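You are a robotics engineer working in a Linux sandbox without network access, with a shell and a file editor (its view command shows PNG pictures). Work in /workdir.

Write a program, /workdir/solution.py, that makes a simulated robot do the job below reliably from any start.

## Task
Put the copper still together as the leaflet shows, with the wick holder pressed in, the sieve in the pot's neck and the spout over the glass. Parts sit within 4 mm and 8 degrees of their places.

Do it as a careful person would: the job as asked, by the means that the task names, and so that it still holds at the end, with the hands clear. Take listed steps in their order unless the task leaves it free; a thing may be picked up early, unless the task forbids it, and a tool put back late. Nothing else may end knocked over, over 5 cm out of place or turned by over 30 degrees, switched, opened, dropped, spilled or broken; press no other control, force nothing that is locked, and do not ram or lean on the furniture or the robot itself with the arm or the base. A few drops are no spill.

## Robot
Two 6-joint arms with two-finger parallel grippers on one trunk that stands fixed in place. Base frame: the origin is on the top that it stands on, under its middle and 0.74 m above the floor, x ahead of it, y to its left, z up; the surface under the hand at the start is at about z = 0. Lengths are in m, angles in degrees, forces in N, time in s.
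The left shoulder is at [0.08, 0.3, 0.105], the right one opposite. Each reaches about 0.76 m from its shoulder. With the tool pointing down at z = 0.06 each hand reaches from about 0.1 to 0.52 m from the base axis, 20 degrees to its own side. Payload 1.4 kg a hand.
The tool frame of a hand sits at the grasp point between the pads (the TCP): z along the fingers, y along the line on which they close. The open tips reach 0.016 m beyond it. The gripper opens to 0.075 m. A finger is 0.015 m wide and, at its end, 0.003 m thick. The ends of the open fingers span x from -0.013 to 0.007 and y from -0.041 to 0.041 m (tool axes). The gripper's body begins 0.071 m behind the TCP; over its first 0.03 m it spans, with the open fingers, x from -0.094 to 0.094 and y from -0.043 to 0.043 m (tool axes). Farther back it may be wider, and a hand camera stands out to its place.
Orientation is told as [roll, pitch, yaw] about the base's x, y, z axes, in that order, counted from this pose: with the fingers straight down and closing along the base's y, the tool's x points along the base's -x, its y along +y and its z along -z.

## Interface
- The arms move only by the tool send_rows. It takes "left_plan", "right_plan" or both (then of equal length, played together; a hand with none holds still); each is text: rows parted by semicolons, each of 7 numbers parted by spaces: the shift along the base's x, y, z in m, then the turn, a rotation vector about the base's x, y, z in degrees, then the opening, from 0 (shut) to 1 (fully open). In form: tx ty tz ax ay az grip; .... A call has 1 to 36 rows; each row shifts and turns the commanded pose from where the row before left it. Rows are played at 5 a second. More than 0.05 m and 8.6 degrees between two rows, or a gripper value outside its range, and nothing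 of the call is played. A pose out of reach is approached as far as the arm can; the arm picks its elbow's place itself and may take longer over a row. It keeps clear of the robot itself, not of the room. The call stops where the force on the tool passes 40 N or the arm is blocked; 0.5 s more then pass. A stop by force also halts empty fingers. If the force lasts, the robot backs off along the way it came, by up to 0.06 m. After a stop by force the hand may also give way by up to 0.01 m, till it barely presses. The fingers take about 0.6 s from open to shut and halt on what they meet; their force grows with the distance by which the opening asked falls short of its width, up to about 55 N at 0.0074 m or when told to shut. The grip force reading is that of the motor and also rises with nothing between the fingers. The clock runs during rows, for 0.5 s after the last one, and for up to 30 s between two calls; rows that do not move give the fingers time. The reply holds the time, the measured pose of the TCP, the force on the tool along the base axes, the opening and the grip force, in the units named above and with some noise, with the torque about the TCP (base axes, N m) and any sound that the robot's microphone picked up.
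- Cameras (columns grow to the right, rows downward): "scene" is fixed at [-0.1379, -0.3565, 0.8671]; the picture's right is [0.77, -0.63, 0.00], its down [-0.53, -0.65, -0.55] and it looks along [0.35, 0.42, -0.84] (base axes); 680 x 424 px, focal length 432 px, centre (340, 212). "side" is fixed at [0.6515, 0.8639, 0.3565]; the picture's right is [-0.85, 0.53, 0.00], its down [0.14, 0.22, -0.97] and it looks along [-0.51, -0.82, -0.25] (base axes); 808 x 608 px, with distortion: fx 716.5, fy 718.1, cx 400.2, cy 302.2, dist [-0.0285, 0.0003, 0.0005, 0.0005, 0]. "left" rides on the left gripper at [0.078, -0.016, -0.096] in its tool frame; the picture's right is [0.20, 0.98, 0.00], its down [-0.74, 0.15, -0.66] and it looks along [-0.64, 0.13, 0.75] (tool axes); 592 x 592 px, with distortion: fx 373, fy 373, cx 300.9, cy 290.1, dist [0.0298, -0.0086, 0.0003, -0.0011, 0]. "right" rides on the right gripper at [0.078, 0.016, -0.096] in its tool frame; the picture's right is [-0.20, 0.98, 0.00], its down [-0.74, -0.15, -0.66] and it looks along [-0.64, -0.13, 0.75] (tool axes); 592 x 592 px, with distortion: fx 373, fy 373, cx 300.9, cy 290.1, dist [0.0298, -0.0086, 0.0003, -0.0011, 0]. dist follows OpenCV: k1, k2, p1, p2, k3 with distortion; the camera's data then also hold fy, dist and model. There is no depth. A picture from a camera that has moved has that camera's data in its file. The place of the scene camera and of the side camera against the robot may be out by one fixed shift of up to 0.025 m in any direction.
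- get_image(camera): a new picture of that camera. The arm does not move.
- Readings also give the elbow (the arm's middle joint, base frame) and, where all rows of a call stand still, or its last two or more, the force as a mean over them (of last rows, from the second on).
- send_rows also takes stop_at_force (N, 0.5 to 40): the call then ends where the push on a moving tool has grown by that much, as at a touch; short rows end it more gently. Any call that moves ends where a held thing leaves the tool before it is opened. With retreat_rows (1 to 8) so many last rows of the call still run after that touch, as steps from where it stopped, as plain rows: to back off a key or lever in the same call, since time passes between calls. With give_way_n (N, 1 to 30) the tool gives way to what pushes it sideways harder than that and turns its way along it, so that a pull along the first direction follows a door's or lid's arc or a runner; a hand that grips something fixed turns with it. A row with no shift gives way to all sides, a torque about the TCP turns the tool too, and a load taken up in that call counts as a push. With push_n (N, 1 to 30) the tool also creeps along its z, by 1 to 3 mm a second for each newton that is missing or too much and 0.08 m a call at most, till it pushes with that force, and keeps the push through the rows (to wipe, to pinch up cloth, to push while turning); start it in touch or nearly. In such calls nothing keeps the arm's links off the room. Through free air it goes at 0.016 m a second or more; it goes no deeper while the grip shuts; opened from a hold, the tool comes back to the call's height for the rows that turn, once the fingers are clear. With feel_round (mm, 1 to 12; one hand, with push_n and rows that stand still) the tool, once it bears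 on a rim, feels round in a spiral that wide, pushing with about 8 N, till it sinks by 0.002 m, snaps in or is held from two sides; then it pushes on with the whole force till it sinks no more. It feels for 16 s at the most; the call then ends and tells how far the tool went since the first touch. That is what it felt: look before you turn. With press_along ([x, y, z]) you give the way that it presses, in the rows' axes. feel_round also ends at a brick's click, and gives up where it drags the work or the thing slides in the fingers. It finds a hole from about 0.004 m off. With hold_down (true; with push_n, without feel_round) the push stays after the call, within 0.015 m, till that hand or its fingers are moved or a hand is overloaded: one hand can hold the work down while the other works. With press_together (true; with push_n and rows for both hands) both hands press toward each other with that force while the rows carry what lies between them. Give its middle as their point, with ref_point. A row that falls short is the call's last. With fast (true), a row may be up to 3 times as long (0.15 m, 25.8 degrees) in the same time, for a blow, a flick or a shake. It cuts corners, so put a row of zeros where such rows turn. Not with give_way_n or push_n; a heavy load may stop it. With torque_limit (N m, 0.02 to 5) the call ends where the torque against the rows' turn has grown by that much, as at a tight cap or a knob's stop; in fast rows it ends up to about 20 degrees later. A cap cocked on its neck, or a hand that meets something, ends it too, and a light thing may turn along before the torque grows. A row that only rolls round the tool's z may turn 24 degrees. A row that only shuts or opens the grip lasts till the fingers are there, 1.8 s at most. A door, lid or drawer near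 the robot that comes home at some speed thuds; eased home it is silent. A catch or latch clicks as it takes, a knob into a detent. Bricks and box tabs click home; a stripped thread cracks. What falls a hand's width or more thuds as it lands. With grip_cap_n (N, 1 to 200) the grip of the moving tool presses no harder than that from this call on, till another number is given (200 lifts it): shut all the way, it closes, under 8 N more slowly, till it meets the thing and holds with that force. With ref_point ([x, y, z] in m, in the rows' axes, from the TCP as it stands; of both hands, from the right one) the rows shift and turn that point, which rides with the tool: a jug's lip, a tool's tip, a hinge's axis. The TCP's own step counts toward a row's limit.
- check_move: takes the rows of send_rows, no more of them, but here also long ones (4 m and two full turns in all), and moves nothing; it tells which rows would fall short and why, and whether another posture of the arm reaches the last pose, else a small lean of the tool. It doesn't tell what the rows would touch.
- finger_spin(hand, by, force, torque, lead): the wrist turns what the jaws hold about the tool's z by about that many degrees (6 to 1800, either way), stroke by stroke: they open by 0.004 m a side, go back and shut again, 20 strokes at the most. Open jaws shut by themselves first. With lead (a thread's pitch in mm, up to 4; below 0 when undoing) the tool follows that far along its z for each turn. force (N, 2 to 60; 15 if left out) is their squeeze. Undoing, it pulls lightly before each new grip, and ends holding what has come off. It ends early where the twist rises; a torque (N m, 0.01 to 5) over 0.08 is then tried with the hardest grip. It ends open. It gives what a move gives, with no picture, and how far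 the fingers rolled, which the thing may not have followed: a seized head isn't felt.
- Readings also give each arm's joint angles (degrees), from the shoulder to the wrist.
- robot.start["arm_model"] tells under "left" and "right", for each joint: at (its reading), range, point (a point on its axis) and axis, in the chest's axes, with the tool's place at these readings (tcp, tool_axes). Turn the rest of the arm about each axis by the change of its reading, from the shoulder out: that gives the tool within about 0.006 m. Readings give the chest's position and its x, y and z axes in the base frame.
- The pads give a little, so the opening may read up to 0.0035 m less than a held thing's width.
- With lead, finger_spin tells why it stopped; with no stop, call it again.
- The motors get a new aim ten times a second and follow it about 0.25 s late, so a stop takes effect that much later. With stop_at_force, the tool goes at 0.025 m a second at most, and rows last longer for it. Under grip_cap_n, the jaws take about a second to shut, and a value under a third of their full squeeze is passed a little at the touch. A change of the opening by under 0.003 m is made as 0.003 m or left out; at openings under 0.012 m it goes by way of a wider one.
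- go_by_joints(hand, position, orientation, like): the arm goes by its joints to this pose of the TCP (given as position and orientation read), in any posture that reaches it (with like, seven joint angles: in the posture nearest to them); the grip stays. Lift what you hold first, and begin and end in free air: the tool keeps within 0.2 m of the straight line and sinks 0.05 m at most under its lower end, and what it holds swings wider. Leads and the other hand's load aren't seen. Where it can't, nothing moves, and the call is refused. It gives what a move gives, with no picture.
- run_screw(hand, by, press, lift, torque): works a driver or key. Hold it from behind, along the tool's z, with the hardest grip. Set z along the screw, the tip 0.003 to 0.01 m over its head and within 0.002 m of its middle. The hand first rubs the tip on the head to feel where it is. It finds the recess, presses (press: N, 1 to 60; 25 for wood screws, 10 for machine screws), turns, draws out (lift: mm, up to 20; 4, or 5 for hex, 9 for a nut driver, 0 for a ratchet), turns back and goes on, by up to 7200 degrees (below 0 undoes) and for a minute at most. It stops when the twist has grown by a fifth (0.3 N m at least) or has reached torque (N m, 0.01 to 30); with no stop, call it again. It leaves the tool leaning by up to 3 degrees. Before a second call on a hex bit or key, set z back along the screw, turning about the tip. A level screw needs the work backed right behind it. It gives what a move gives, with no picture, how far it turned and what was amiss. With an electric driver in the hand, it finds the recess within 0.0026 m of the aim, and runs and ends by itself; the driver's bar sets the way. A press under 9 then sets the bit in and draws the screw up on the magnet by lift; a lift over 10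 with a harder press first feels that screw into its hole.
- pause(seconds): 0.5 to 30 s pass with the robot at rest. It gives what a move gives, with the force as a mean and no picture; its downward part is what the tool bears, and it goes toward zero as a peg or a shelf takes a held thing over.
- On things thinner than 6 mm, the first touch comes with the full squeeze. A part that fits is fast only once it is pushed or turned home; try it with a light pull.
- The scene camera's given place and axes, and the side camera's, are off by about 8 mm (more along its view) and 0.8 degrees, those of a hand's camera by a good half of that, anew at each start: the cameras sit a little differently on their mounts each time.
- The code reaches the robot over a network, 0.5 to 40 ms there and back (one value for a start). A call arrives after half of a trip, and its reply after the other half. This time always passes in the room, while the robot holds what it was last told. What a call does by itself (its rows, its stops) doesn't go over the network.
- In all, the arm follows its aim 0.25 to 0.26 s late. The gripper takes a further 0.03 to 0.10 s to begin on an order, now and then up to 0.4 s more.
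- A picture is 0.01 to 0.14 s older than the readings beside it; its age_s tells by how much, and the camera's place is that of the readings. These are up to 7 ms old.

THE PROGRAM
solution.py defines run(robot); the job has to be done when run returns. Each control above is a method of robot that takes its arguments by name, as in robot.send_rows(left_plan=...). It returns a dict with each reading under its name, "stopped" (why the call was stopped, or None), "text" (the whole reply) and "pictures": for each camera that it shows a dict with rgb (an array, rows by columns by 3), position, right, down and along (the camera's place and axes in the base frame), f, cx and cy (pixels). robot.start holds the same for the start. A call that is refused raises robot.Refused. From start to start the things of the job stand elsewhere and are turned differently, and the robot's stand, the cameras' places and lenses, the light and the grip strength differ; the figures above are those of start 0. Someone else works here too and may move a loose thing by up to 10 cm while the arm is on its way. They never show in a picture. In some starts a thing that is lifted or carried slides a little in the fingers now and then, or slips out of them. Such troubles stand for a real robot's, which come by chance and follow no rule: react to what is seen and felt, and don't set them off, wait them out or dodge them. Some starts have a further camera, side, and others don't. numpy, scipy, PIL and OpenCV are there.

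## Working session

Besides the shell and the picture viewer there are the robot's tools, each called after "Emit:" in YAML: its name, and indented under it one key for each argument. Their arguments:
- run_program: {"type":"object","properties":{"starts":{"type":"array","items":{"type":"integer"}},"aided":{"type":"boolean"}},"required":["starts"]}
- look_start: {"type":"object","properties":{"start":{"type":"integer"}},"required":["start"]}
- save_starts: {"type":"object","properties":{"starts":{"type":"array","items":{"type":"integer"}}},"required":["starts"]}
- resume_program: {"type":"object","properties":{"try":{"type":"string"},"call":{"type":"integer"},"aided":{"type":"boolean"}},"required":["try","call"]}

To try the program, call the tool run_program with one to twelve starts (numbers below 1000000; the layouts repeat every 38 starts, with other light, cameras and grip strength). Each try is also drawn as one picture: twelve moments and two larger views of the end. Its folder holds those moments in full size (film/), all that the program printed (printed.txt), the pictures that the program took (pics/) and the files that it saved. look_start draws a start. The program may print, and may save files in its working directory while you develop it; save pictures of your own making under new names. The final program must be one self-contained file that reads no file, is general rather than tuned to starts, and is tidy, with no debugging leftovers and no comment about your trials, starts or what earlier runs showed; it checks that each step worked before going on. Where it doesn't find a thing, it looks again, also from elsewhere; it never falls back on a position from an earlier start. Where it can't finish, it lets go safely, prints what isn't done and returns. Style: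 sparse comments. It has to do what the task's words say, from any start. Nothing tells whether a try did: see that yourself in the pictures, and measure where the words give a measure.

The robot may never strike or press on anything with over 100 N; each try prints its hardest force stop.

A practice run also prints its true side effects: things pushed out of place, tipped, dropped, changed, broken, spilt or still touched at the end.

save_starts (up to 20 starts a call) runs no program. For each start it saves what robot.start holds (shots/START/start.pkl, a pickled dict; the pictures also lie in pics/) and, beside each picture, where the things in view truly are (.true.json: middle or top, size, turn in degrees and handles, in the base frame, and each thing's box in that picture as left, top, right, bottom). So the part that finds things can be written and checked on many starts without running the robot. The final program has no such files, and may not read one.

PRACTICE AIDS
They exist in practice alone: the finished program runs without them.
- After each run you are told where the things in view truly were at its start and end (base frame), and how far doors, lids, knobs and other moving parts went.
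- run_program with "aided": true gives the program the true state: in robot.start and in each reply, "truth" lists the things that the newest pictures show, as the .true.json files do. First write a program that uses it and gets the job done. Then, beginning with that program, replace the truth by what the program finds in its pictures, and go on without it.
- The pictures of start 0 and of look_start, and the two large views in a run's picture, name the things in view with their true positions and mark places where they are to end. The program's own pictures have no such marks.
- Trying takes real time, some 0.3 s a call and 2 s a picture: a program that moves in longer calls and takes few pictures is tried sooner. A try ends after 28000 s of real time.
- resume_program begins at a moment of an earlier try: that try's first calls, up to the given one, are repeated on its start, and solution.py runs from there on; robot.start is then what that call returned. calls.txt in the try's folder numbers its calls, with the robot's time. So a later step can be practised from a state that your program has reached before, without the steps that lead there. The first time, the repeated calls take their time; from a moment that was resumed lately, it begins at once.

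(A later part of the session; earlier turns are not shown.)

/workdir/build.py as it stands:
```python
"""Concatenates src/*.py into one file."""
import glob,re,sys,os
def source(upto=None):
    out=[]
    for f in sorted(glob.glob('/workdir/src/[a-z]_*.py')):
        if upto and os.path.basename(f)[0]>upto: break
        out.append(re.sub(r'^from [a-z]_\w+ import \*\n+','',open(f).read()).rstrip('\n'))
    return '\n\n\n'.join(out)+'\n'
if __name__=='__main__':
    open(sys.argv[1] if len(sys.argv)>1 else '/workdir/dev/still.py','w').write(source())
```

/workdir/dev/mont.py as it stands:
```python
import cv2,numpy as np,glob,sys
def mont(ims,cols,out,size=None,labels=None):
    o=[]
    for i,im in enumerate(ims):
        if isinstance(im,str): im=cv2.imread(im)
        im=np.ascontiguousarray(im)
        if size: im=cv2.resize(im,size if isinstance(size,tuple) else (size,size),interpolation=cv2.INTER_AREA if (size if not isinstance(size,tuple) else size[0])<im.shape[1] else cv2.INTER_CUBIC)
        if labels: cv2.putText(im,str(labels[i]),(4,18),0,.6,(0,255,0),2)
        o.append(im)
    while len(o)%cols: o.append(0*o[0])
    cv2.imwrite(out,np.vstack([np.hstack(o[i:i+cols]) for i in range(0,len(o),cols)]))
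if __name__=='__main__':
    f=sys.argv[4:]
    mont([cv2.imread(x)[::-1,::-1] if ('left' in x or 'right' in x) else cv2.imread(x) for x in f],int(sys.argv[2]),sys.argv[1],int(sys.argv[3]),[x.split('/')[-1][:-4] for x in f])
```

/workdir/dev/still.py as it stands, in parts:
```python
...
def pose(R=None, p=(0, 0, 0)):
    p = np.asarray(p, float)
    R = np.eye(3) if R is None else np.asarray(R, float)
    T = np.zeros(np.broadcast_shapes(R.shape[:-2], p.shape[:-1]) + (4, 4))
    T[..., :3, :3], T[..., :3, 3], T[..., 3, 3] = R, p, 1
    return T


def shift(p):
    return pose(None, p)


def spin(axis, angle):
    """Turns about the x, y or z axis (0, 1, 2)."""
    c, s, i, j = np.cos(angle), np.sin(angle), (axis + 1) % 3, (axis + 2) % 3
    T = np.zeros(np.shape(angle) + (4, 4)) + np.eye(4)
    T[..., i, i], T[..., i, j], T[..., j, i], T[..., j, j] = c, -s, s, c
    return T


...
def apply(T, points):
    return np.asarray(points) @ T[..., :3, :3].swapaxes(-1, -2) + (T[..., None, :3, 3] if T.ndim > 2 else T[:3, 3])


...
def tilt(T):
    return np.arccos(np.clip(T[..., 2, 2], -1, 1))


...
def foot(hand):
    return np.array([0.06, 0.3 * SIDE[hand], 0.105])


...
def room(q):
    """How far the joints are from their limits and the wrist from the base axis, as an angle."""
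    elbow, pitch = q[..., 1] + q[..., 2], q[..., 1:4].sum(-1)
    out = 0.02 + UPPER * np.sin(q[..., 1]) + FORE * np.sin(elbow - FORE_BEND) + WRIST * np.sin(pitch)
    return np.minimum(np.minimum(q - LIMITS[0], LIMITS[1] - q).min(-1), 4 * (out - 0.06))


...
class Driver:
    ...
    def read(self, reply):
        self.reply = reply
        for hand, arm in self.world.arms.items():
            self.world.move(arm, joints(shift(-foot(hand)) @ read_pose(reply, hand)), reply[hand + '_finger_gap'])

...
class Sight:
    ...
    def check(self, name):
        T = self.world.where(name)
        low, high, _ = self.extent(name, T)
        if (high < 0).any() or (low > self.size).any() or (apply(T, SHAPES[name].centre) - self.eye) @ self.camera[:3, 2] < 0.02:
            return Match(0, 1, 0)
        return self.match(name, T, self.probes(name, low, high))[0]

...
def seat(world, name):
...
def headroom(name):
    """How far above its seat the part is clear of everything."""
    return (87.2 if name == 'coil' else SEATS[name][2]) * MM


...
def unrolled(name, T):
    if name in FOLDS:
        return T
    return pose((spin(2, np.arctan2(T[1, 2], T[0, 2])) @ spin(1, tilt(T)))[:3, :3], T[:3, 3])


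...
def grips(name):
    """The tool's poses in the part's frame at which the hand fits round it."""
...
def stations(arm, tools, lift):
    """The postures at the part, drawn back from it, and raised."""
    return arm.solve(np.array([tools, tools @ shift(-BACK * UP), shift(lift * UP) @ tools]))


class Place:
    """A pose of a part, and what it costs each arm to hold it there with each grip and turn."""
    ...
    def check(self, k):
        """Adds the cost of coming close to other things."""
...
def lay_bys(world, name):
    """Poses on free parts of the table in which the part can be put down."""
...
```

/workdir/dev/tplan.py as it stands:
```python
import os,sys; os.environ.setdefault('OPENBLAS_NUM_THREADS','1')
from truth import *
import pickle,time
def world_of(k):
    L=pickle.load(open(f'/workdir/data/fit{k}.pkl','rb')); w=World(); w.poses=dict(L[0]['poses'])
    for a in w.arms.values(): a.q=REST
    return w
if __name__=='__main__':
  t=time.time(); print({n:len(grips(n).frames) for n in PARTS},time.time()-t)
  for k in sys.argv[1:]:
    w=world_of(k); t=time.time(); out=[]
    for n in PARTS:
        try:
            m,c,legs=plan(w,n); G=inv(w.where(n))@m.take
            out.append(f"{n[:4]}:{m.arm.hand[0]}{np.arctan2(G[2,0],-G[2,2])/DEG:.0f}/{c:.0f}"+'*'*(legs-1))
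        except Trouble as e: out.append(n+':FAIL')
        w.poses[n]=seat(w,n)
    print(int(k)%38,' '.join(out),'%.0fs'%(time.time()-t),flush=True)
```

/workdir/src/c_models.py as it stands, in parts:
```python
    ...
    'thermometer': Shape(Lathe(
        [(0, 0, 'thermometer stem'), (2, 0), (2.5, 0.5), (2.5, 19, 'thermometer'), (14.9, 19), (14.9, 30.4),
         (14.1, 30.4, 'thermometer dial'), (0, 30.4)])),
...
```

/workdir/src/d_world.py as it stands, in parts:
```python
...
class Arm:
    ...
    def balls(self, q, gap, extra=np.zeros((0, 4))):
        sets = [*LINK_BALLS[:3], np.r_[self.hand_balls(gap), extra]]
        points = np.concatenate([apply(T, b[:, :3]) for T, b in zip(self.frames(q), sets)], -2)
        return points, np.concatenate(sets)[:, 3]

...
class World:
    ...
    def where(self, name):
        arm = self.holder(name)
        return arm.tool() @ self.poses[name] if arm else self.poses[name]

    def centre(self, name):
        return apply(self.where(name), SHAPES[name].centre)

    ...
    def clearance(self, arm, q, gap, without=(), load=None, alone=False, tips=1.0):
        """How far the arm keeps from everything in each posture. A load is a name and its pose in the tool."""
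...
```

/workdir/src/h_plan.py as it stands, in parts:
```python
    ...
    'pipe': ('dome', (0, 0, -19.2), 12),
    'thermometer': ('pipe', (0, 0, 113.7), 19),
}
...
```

View /workdir/tmp/b.jpg

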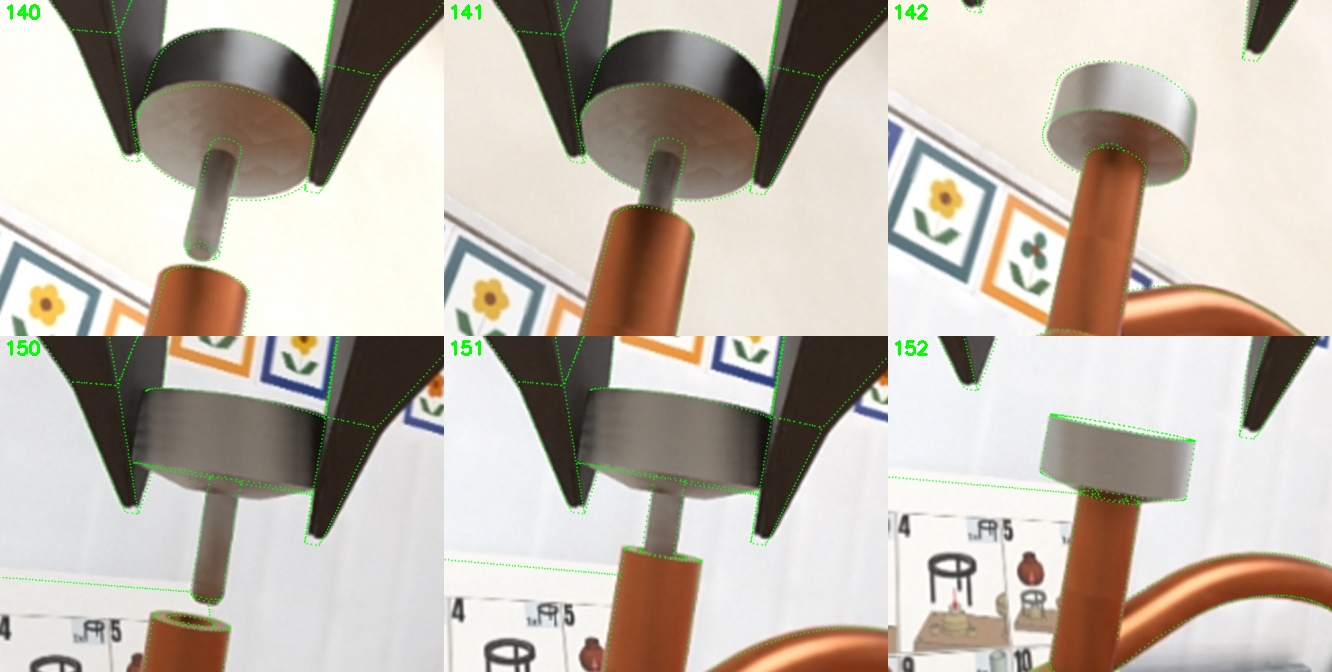

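View /workdir/tmp/a.jpg

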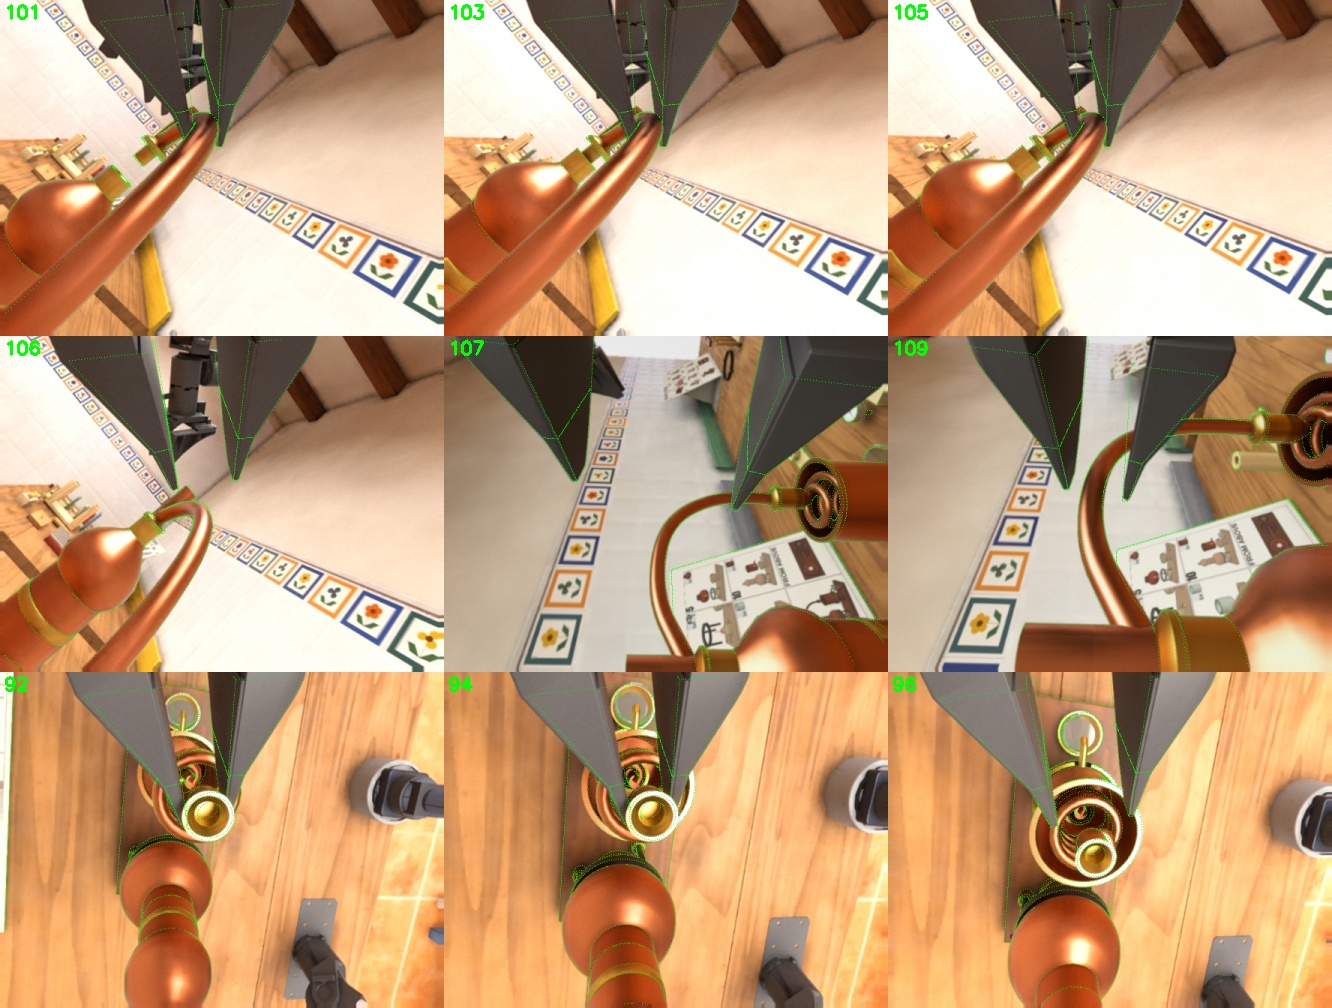

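```bash
cd /workdir; python3 - <<'E'
p='src/c_models.py'; s=open(p).read()
s=s.replace("(2.5, 0.5), (2.5, 19, 'thermometer'), (14.9, 19)","(2.4, 0.5), (2.4, 16.1, 'thermometer'), (14.9, 19)")
open(p,'w').write(s)
p='src/h_plan.py'; s=open(p).read()
s=s.replace("('pipe', (0, 0, 113.7), 19)","('pipe', (0, 0, 116.5), 16.2)")
open(p,'w').write(s)
E
python3 build.py; cd dev; timeout 570 python3 tplan.py $(seq 38 75) | tail -38
```

```text
0 burn:l-22/5 wick:r-90/14* triv:l-7/5 pot:l-23/5 siev:l-30/6 colu:l-30/5 dome:l-60/5 glas:r22/5 pail:FAIL coil:l52/8 pipe:r-67/6 ther:l-45/7 8s
1 burn:l0/5 wick:r52/8 triv:l-23/6 pot:l-22/5 siev:l-30/6 colu:l-30/5 dome:r-60/6 glas:r22/5 pail:r-23/6 coil:r98/14* pipe:r-67/6 ther:l-45/7 2s
2 burn:l8/8 wick:FAIL triv:l-8/5 pot:l-37/12* sieve:FAIL colu:l-0/13* dome:l-8/13* glas:l-0/5 pail:FAIL coil:FAIL pipe:r-58/6 ther:r-52/15* 8s
3 burn:r-7/6 wick:r90/13* triv:l-7/5 pot:l-22/5 siev:l-30/6 colu:l-30/5 dome:l-60/5 glas:r-45/6 pail:r-22/6 coil:r-82/7 pipe:r-52/5 ther:r-53/15* 5s
4 burn:l-0/6 wick:FAIL triv:l-7/4 pot:l-23/5 siev:l-30/6 colu:l-30/5 dome:l-60/5 glas:r8/5 pail:r-22/5 coil:r-82/8 pipe:r-52/5 ther:l-45/6 1s
5 burn:l-0/6 wick:r90/13* triv:l-7/5 pot:l-22/6 siev:r-30/6 colu:l-30/5 dome:l-60/6 glas:r22/5 pail:FAIL coil:r52/6 pipe:r-52/5 ther:l-53/7 4s
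6 burn:r-7/6 wick:r-98/13* triv:l-7/5 pot:l-23/5 siev:l-30/6 colu:l-30/5 dome:l-60/6 glas:r-38/5 pail:r-22/6 coil:r-112/16* pipe:r-52/5 ther:l-53/7 5s
7 burn:l-7/5 wick:FAIL triv:l-7/4 pot:l-23/5 siev:l-30/6 colu:l-30/5 dome:l-60/5 glas:r-23/6 pail:l-22/6 coil:r-82/7 pipe:r-67/6 thermometer:FAIL 1s
8 burn:r-7/6 wick:l-60/8 triv:l-8/5 pot:l-23/6 siev:l-30/5 colu:l-30/5 dome:l-60/5 glas:r23/5 pail:FAIL coil:r52/6 pipe:r-52/5 ther:r45/13* 2s
9 burn:l-7/6 wick:r-90/14* triv:l-15/5 pot:l-30/6 siev:l-30/6 colu:l-30/6 dome:l-60/5 glas:r0/5 pail:FAIL coil:r45/6 pipe:r-37/5 ther:r-53/6 5s
10 burn:l-0/5 wick:FAIL triv:l-7/4 pot:l-23/5 siev:l-30/6 colu:l-30/5 dome:l-60/5 glas:l-7/5 pail:l-23/6 coil:l-82/8 pipe:r-67/6 ther:r-52/15* 2s
11 burn:r0/6 wick:r-67/8 triv:r-7/5 pot:l-30/6 siev:r-45/6 colu:r-53/6 dome:l-60/5 glas:r-45/6 pail:r-23/6 coil:r-98/13* pipe:r-37/6 ther:l-53/13* 3s
12 burn:l0/6 wick:r-68/8 triv:l-15/6 pot:l-23/6 siev:l-30/5 colu:l-30/5 dome:l-60/6 glas:r23/5 pail:r-22/7 coil:r52/5 pipe:r-52/5 thermometer:FAIL 1s
13 burn:l15/6 wick:l75/14* triv:l-7/5 pot:l-23/5 siev:l-30/5 colu:l-30/5 dome:l-60/6 glas:l7/5 pail:l-23/5 coil:r45/13* pipe:l34/6 ther:l-53/7 6s
14 burn:l-0/5 wick:r52/8 triv:l-15/6 pot:l-22/5 siev:r-30/6 colu:r-30/6 dome:l-45/6 glas:r22/5 pail:r-22/5 coil:r52/6 pipe:r-52/5 thermometer:FAIL 2s
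15 burn:l-7/6 wick:r-60/7 triv:l-15/5 pot:l-30/6 siev:r-30/6 colu:l-30/5 dome:l-60/6 glas:r-0/5 pail:r-23/6 coil:r-82/6 pipe:r-37/5 ther:r45/13* 2s
16 burn:l-15/6 wick:r-60/6 triv:r-23/6 pot:r-52/6 siev:l-37/6 colu:l-38/6 dome:l-60/5 glas:r0/5 pail:r-22/5 coil:r60/7 pipe:r-37/6 ther:r45/13* 3s
17 burn:r0/6 wick:FAIL triv:l-15/6 pot:l-30/5 siev:r-45/6 colu:r-30/5 dome:r-60/6 glas:r7/5 pail:r-15/7 coil:r-128/15* pipe:r-37/6 ther:r-45/6 2s
18 burn:l-7/5 wick:r45/10 triv:l-7/5 pot:l-23/5 siev:l-30/6 colu:l-30/5 dome:l-60/5 glas:r23/5 pail:r-22/5 coil:r105/14* pipe:r-67/6 thermometer:FAIL 2s
19 burn:l0/6 wick:l45/6 triv:l-15/5 pot:l-38/6 siev:l-30/5 colu:l-30/5 dome:l-45/5 glas:r-45/5 pail:l-22/6 coil:r-82/9 pipe:r-67/6 ther:l-52/7 1s
20 burn:l0/5 wick:FAIL triv:l-7/5 pot:l-23/5 siev:l-30/6 colu:l-30/5 dome:l-60/5 glas:l-7/5 pail:r-22/8 coil:r-82/7 pipe:r-67/6 ther:r45/14* 3s
21 burn:l-0/5 wick:FAIL triv:l-7/5 pot:l-22/5 siev:l-30/6 colu:l-30/5 dome:l-60/5 glas:r-37/5 pail:l-22/6 coil:r-90/8 pipe:r-67/6 ther:l-52/6 1s
22 burn:l-30/6 wick:l-90/13* triv:l-7/5 pot:l-30/5 siev:l-30/5 colu:l-30/5 dome:l-60/5 glas:l-7/5 pail:l-22/7 coil:l-82/7 pipe:l34/6 ther:l-52/7 4s
23 burn:l-15/6 wick:l90/14* triv:l-7/5 pot:l-23/5 siev:l-30/6 colu:l-30/5 dome:l-60/5 glas:r15/5 pail:r-22/6 coil:r-105/16* pipe:r-67/6 ther:r-53/13* 6s
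24 burn:r-8/5 wick:r75/15* triv:r-7/5 pot:l-45/6 siev:l-38/6 colu:r-30/5 dome:r-60/6 glas:r7/5 pail:r-23/5 coil:r-82/7 pipe:r-37/6 ther:r-52/6 4s
25 burn:r7/6 wick:r82/13* triv:l-15/5 pot:l-30/6 siev:l-37/6 colu:r-30/5 dome:l-60/5 glas:r-0/4 pail:FAIL coil:r90/14* pipe:r-37/6 ther:r-52/7 5s
26 burn:l-0/6 wick:FAIL triv:l-7/5 pot:l-22/5 siev:l-30/5 colu:l-30/5 dome:l-60/5 glas:r-15/7 pail:FAIL coil:r-90/8 pipe:r-52/5 ther:r67/11* 3s
27 burn:l0/5 wick:r45/8 triv:l-7/5 pot:l-23/5 siev:l-30/6 colu:l-30/5 dome:l-60/5 glas:r7/5 pail:r-22/6 coil:l52/12* pipe:r-67/6 ther:l-45/6 1s
28 burn:l-15/6 wick:FAIL triv:l-7/5 pot:l-30/6 siev:l-30/5 colu:l-30/5 dome:l-60/5 glas:r-0/5 pail:r-23/5 coil:r52/5 pipe:r-52/5 ther:r-52/15* 3s
29 burn:l-15/6 wick:FAIL triv:l-15/5 pot:l-30/6 siev:r-30/5 colu:r-30/5 dome:l-60/6 glas:r0/5 pail:r-22/6 coil:FAIL pipe:r-37/6 ther:r-45/7 2s
30 burn:l-0/5 wick:l-90/14* triv:l-7/5 pot:l-30/6 siev:l-30/5 colu:l-30/5 dome:l-60/6 glas:r-30/5 pail:r-22/7 coil:r60/6 pipe:r-67/6 ther:l-45/6 5s
31 burn:l0/6 wick:r-68/9 triv:l-7/5 pot:l-22/6 siev:l-30/6 colu:l-30/5 dome:l-60/5 glas:r7/5 pail:r-23/6 coil:r52/6 pipe:r-52/5 thermometer:FAIL 2s
32 burn:l0/5 wick:r157/15* triv:l-8/5 pot:l-30/6 siev:l-30/6 colu:r-30/6 dome:l-60/5 glas:r22/5 pail:FAIL coil:r60/6 pipe:r-52/5 ther:l-52/8 4s
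33 burn:l7/6 wick:r-60/6 triv:l-7/5 pot:l-22/5 siev:r-30/6 colu:r-30/6 dome:l-60/5 glas:r-30/6 pail:FAIL coil:r-82/7 pipe:r-52/5 ther:r-53/14* 2s
34 burn:r-0/6 wick:r90/13* triv:l-15/5 pot:l-30/5 siev:r-30/5 colu:r-30/6 dome:r-60/6 glas:r0/5 pail:FAIL coil:r-82/7 pipe:r-37/6 ther:r-45/7 4s
35 burn:r0/5 wick:r-105/14* triv:r-15/5 pot:r-38/6 siev:r-30/5 colu:r-30/5 dome:r-45/5 glas:r0/5 pail:r-22/6 coil:r60/6 pipe:r75/7 thermometer:FAIL 5s
36 burn:l0/6 wick:r-160/15* triv:l-7/5 pot:l-23/5 siev:l-30/5 colu:l-30/5 dome:l-45/5 glas:r8/6 pail:r-23/5 coil:r-128/14* pipe:r-52/5 ther:r-52/13* 6s
37 burn:l-15/6 wick:r105/14* triv:l-7/5 pot:l-23/5 siev:r-30/6 colu:l-30/5 dome:l-60/5 glas:r7/5 pail:r-23/6 coil:r60/6 pipe:r-52/5 ther:r45/13* 6s
```

```bash
cd /workdir/dev; cat > t4.py <<'E'
from tplan import *
import mont
np.set_printoptions(precision=3,suppress=True)
def top(w,n=None):
    im=np.full((400,640,3),255,'u1'); f=lambda p:np.rint(np.c_[320-p[:,1]*500,360-p[:,0]*500]).astype(int)
    for k in w.poses:
        for s in SHAPES[k].solids:
            b=s.balls(3*MM); P=f(apply(w.where(k),b[:,:3])); c=(0,0,255) if k==n else (120,120,120)
            if isinstance(s,Hull): cv2.polylines(im,[cv2.convexHull(P)],True,c)
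            else:
                for p in P: cv2.circle(im,tuple(map(int,p)),0,c)
        if k in PARTS: cv2.putText(im,k[:3],tuple(map(int,f(w.centre(k)[None])[0]+[8,-8])),0,.4,(200,0,0))
    if n: T=w.where(n); a,b=f(apply(T,[[0,0,0],[0,0,.07] if abs(T[2,2])<.9 else [.08,0,0]])); cv2.arrowedLine(im,tuple(map(int,a)),tuple(map(int,b)),(0,150,0))
    for h in SIDE: cv2.circle(im,tuple(map(int,f(foot(h)[None])[0])),22,(0,0,0))
    return im
if __name__=='__main__':
  ims=[];tags=[]
  for a in sys.argv[1:]:
    k,n=a.split(','); w=world_of(38+int(k)); n=[p for p in PARTS if p.startswith(n)][0]
    for m in PARTS[:PARTS.index(n)]: w.poses[m]=seat(w,m)
    ch=grips(n); S=Place(w,n,unrolled(n,w.where(n)),LIFT,ch); E=Place(w,n,seat(w,n),headroom(n)+.015,ch); c=lambda P:np.isfinite(P.best).sum(1)
    a0,b0=c(S),c(E)
    for j in(0,1): S.check(j);E.check(j)
    print(a,'at',w.centre(n),'tilt %.0f'%(tilt(w.where(n))/DEG),'start',a0,c(S),'seat',b0,c(E),'laybys',len(lay_bys(w,n))); ims.append(top(w,n)); tags.append(a)
  mont.mont(ims,3,'/workdir/tmp/a.jpg',None,tags)
E
python3 t4.py 2,wick 4,wick 7,wick 10,wick 17,wick 20,wick 21,wick 26,wick 28,wick 29,wick 2,sieve 29,coil
```

```text
2,wick at [ 0.371 -0.078  0.011] tilt 89 start [ 18 119] [ 0 12] seat [87 63] [20  0] laybys 144
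4,wick at [ 0.369 -0.158  0.011] tilt 90 start [15 69] [0 0] seat [54 54] [52 45] laybys 144
7,wick at [ 0.518 -0.171  0.011] tilt 90 start [  5 110] [0 0] seat [54 61] [52 11] laybys 144
10,wick at [0.411 0.005 0.011] tilt 89 start [69 54] [0 0] seat [54 61] [52 11] laybys 144
17,wick at [ 0.516 -0.423  0.011] tilt 90 start [  0 120] [0 0] seat [96 54] [31 48] laybys 144
20,wick at [ 0.316 -0.339  0.011] tilt 90 start [ 34 102] [0 0] seat [54 78] [52 22] laybys 144
21,wick at [ 0.497 -0.031  0.011] tilt 90 start [81 96] [0 0] seat [54 61] [52 11] laybys 144
26,wick at [ 0.425 -0.183  0.011] tilt 91 start [72 72] [0 0] seat [54 72] [49 37] laybys 144
28,wick at [ 0.432 -0.276  0.011] tilt 90 start [  7 114] [0 0] seat [54 54] [52 52] laybys 144
29,wick at [ 0.392 -0.326  0.011] tilt 90 start [38 81] [0 0] seat [96 54] [46 49] laybys 144
2,sieve at [0.31  0.505 0.019] tilt 0 start [56  0] [42  0] seat [ 0 28] [ 0 16] laybys 12
29,coil at [ 0.208 -0.305  0.024] tilt 90 start [27 22] [0 0] seat [ 9 17] [3 4] laybys 144
```

View /workdir/tmp/a.jpg

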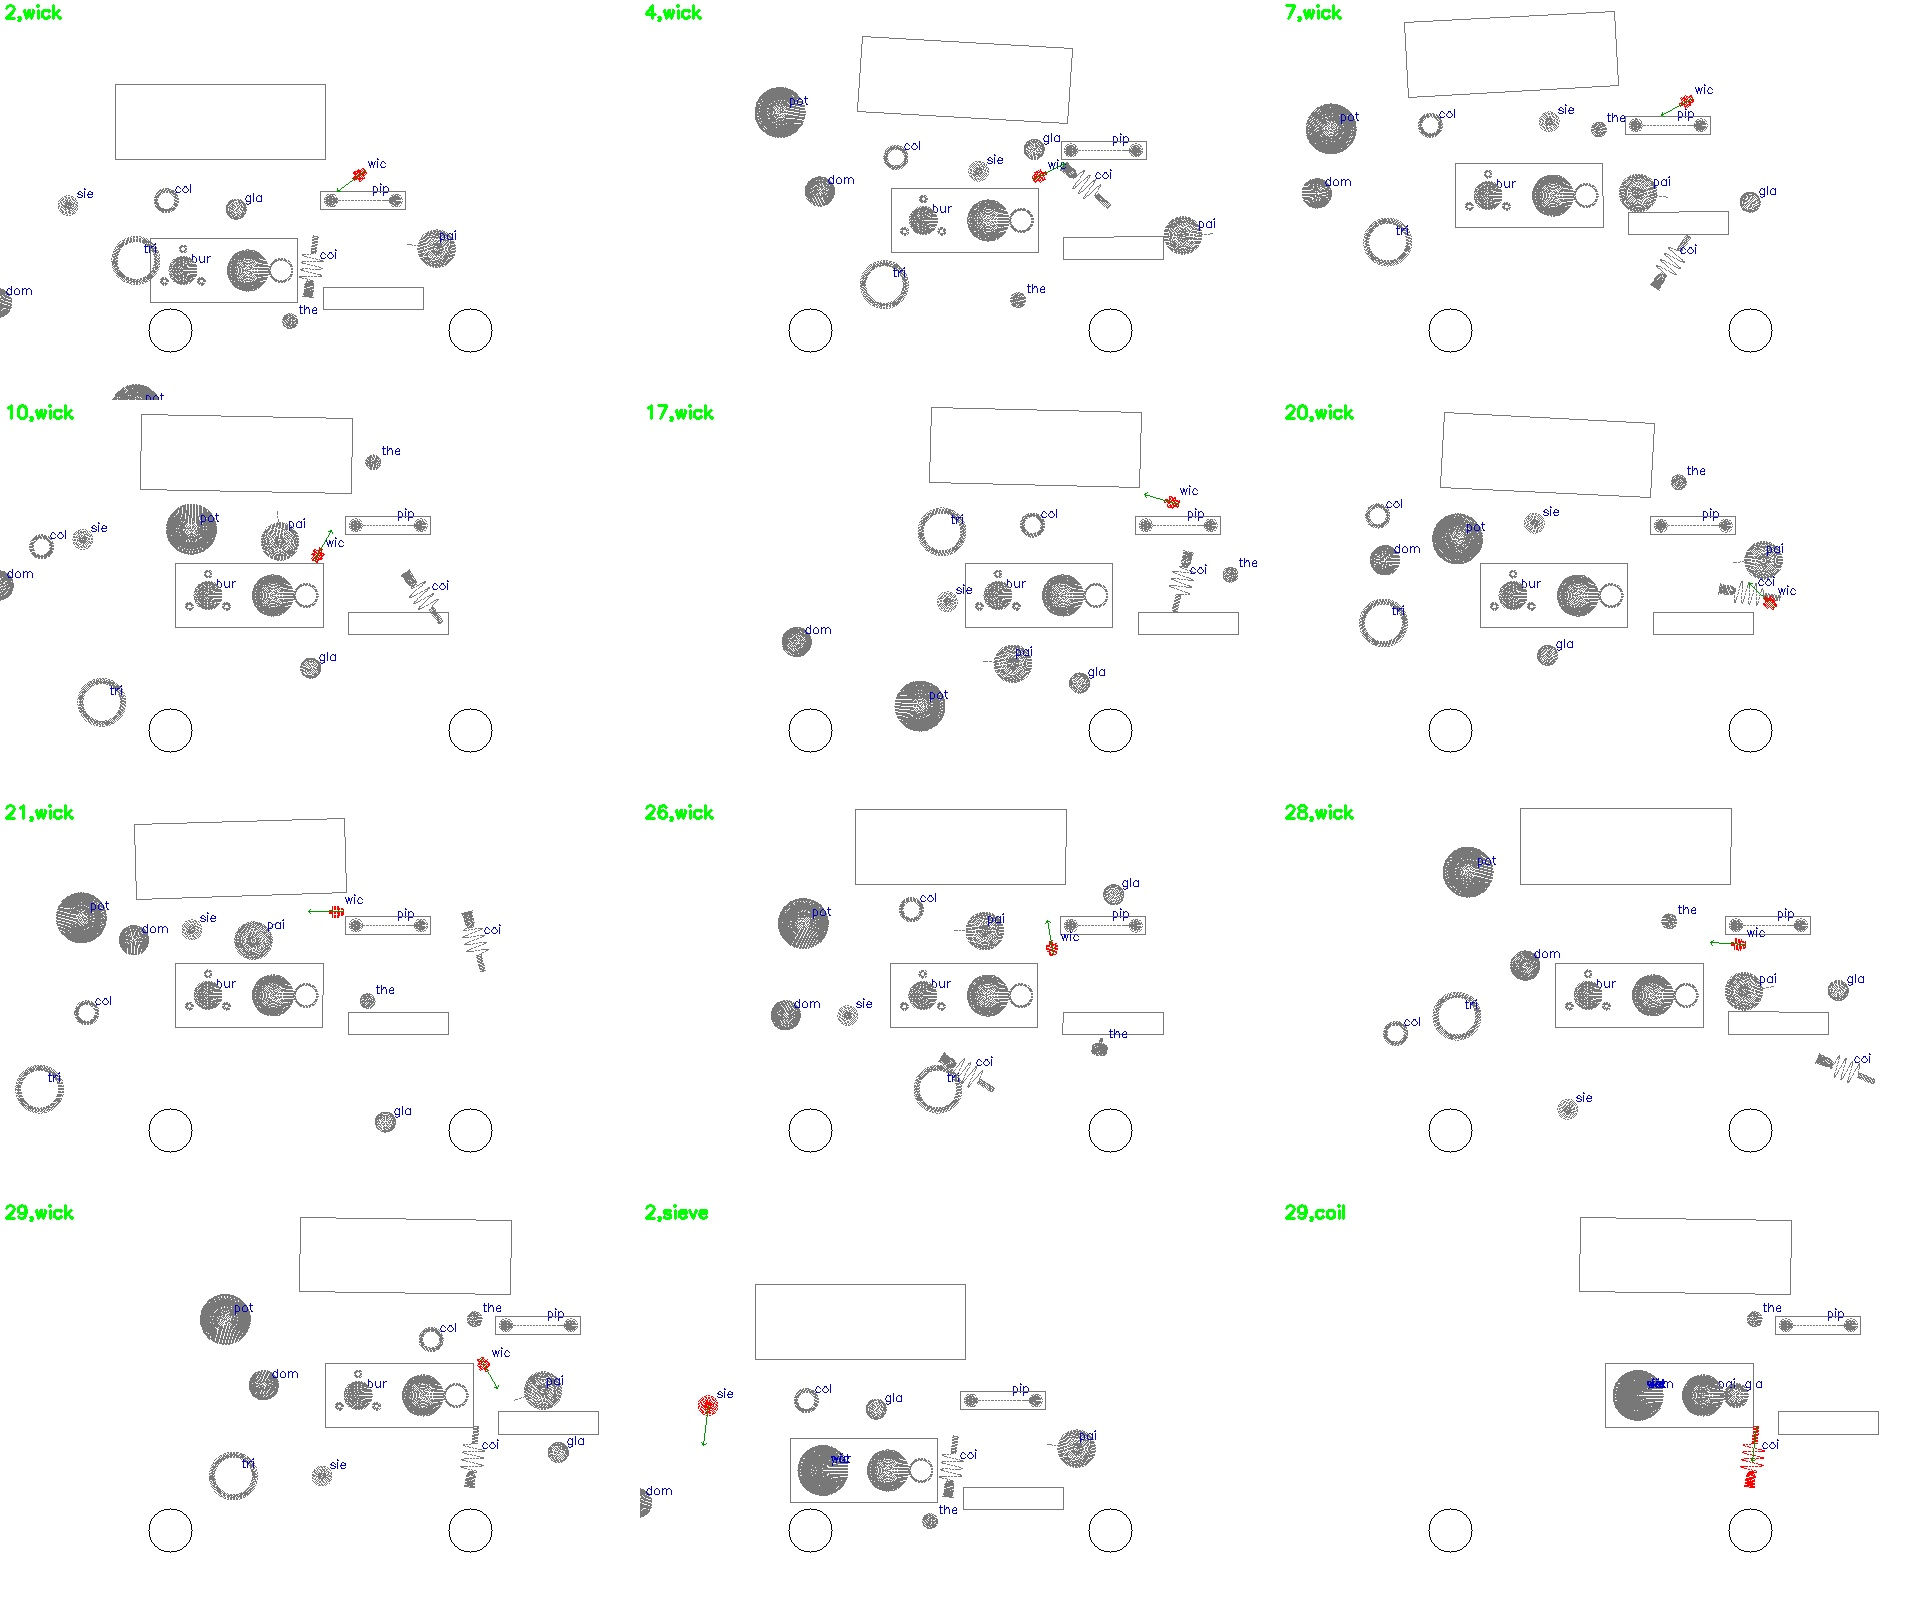

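```bash
cd /workdir/dev; cat > t5.py <<'E'
from tplan import *
np.set_printoptions(precision=0,suppress=True,linewidth=200)
for k in map(int,sys.argv[1:]):
    w=world_of(38+k); w.poses['burner']=seat(w,'burner'); n='wick'; T=w.where(n); c=apply(T,[0,0,.015]); ax=np.arctan2(T[1,2],T[0,2])
    skew,lean,roll=np.mgrid[-180:180:10,-50:81:10,-15:16:7.5].reshape(3,-1)
    tools=shift(c)@spin(2,ax+skew*DEG)@spin(0,roll*DEG)@spin(1,lean*DEG)@pose(DOWN)@shift([0,0,-.012])
    for wo in([n],[n,'pipe']):
      best=np.full(len(tools),-1.)
      for arm in w.arms.values():
        q=stations(arm,tools,LIFT); ok=room(q).min(0)>2*DEG
        if ok.any(): best[ok]=np.maximum(best[ok],np.min([w.clearance(arm,x[ok],.032,wo,alone=True,tips=2.5) for x in q],0))
      s=abs((skew+90)%180-90)
      print(k,'with pipe' if len(wo)==1 else 'no pipe  ',np.array([max(best[s==a].max()*1e3,-99) for a in range(0,91,10)]),'best',skew[best.argmax()],lean[best.argmax()],roll[best.argmax()])
E
python3 t5.py 2 4 7 10 17 20 21 26 28 29; cat ../tmp/t3.log
```

```text
2 with pipe [14. 14. 13. 10.  9.  8.  3.  6.  6.  3.] best 170.0 20.0 0.0
2 no pipe   [15. 16. 16. 16. 14. 14. 12. 13. 14. 14.] best 170.0 0.0 0.0
4 with pipe [ 4.  6.  6.  7. 12. 12. 12. 13. 14. 12.] best 80.0 -10.0 0.0
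4 no pipe   [ 7.  8.  7.  7. 12. 12. 12. 13. 14. 12.] best 80.0 -10.0 0.0
7 with pipe [ 3.  9. 10.  9.  6.  8. 10. 10. 10. -0.] best 160.0 30.0 0.0
7 no pipe   [12. 12. 17. 17. 17. 16. 16. 16. 16. 16.] best 150.0 0.0 0.0
10 with pipe [ 2.  6.  6.  7.  6.  2.  3. -1. -5. -7.] best 30.0 -20.0 7.5
10 no pipe   [ 2.  6.  6.  7.  6.  3.  3. -1. -5. -7.] best 30.0 -20.0 7.5
17 with pipe [-9. -8. -8. -6. -1. -1.  1. -0.  2.  2.] best -90.0 -10.0 0.0
17 no pipe   [14. 14. 14. 15. 15. 15. 11. 11. 13. 15.] best -90.0 -10.0 0.0
20 with pipe [-4. -4. -2.  3.  4.  3.  2. -6. -7. -8.] best -140.0 20.0 -7.5
20 no pipe   [-4. -4. -2.  3.  4.  3.  2. -6. -7. -8.] best -140.0 20.0 -7.5
21 with pipe [-3.  6.  3.  3.  7.  7.  6.  3.  2.  2.] best -130.0 -30.0 -7.5
21 no pipe   [-2. 10.  5.  5.  8.  7.  6.  3.  2.  2.] best -10.0 10.0 -7.5
26 with pipe [ 9. 10.  9.  8.  8.  8.  7.  8. 10.  8.] best -10.0 -40.0 0.0
26 no pipe   [ 9. 10.  9.  8.  8. 16. 16. 15. 10.  8.] best 120.0 0.0 0.0
28 with pipe [  3.   2.   1.   1.   2.  -9.  -8. -10.  -8. -10.] best 0.0 20.0 -15.0
28 no pipe   [ 3.  2.  3.  3.  3.  1.  1.  1.  1. -1.] best 40.0 10.0 15.0
29 with pipe [ 4.  6.  6.  8. 14. 12. 13. 10. 15.  7.] best -100.0 -10.0 0.0
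29 no pipe   [ 4.  6.  6.  9. 14. 12. 13. 10. 15.  7.] best -100.0 -10.0 0.0
bash: line 143: setsid: command not found
```

```bash
cd /workdir/dev; (nohup python3 train.py /workdir/data/w3.pkl 60 0.012 /workdir/data/w2.pkl '/workdir/data/s[0-9]*.pkl' > /workdir/tmp/t3.log 2>&1 &) ; python3 t4.py 0,pail 2,pail 5,pail 8,pail 9,pail 25,pail 26,pail 32,pail 33,pail 34,pail 7,the 12,the 14,the 18,the 31,the 35,the 2,coil; python3 - <<'E'
import cv2
im=cv2.imread('/workdir/tmp/a.jpg'); cv2.imwrite('/workdir/tmp/a.jpg',cv2.resize(im,None,fx=.7,fy=.7,interpolation=cv2.INTER_AREA))
E
cat ../tmp/t3.log
```

```text
0,pail at [ 0.366 -0.214  0.045] tilt 0 start [  0 145] [  0 145] seat [25  0] [22  0] laybys 0
2,pail at [ 0.225 -0.22   0.045] tilt 0 start [  0 148] [  0 137] seat [20  4] [15  4] laybys 0
5,pail at [ 0.561 -0.398  0.045] tilt 0 start [ 0 10] [0 9] seat [ 0 26] [ 0 26] laybys 0
8,pail at [ 0.452 -0.041  0.045] tilt 0 start [ 0 26] [ 0 21] seat [ 0 26] [ 0 26] laybys 0
9,pail at [ 0.372 -0.384  0.045] tilt 0 start [  0 150] [  0 149] seat [ 0 28] [ 0 28] laybys 0
25,pail at [ 0.379 -0.444  0.045] tilt 0 start [  0 124] [  0 120] seat [ 0 30] [ 0 29] laybys 0
26,pail at [ 0.459 -0.036  0.045] tilt 0 start [ 0 27] [ 0 27] seat [ 8 25] [ 7 25] laybys 0
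32,pail at [ 0.487 -0.139  0.045] tilt 0 start [ 0 41] [ 0 37] seat [ 0 26] [ 0 26] laybys 0
33,pail at [ 0.376 -0.325  0.045] tilt 0 start [  0 146] [  0 144] seat [ 0 26] [ 0 26] laybys 0
34,pail at [ 0.578 -0.448  0.045] tilt 0 start [0 0] [0 0] seat [ 0 30] [ 0 29] laybys 0
7,the at [0.462 0.003 0.016] tilt 180 start [30 30] [3 2] seat [26 19] [26 16] laybys 144
12,the at [ 0.332 -0.222  0.015] tilt 90 start [48 30] [0 0] seat [30 27] [30 23] laybys 144
14,the at [ 0.538 -0.28   0.016] tilt 0 start [ 0 39] [ 0 33] seat [30 27] [30 23] laybys 144
18,the at [ 0.513 -0.057  0.016] tilt 0 start [ 9 30] [ 0 16] seat [30 24] [30 19] laybys 144
31,the at [ 0.411 -0.198  0.016] tilt 0 start [ 6 42] [ 0 22] seat [30 27] [30 23] laybys 144
35,the at [ 0.367 -0.446  0.016] tilt 180 start [ 0 36] [0 9] seat [21 29] [21 29] laybys 144
2,coil at [0.188 0.018 0.025] tilt 90 start [28 29] [0 0] seat [ 5 16] [1 4] laybys 144
1545 pictures 163466 weights
```

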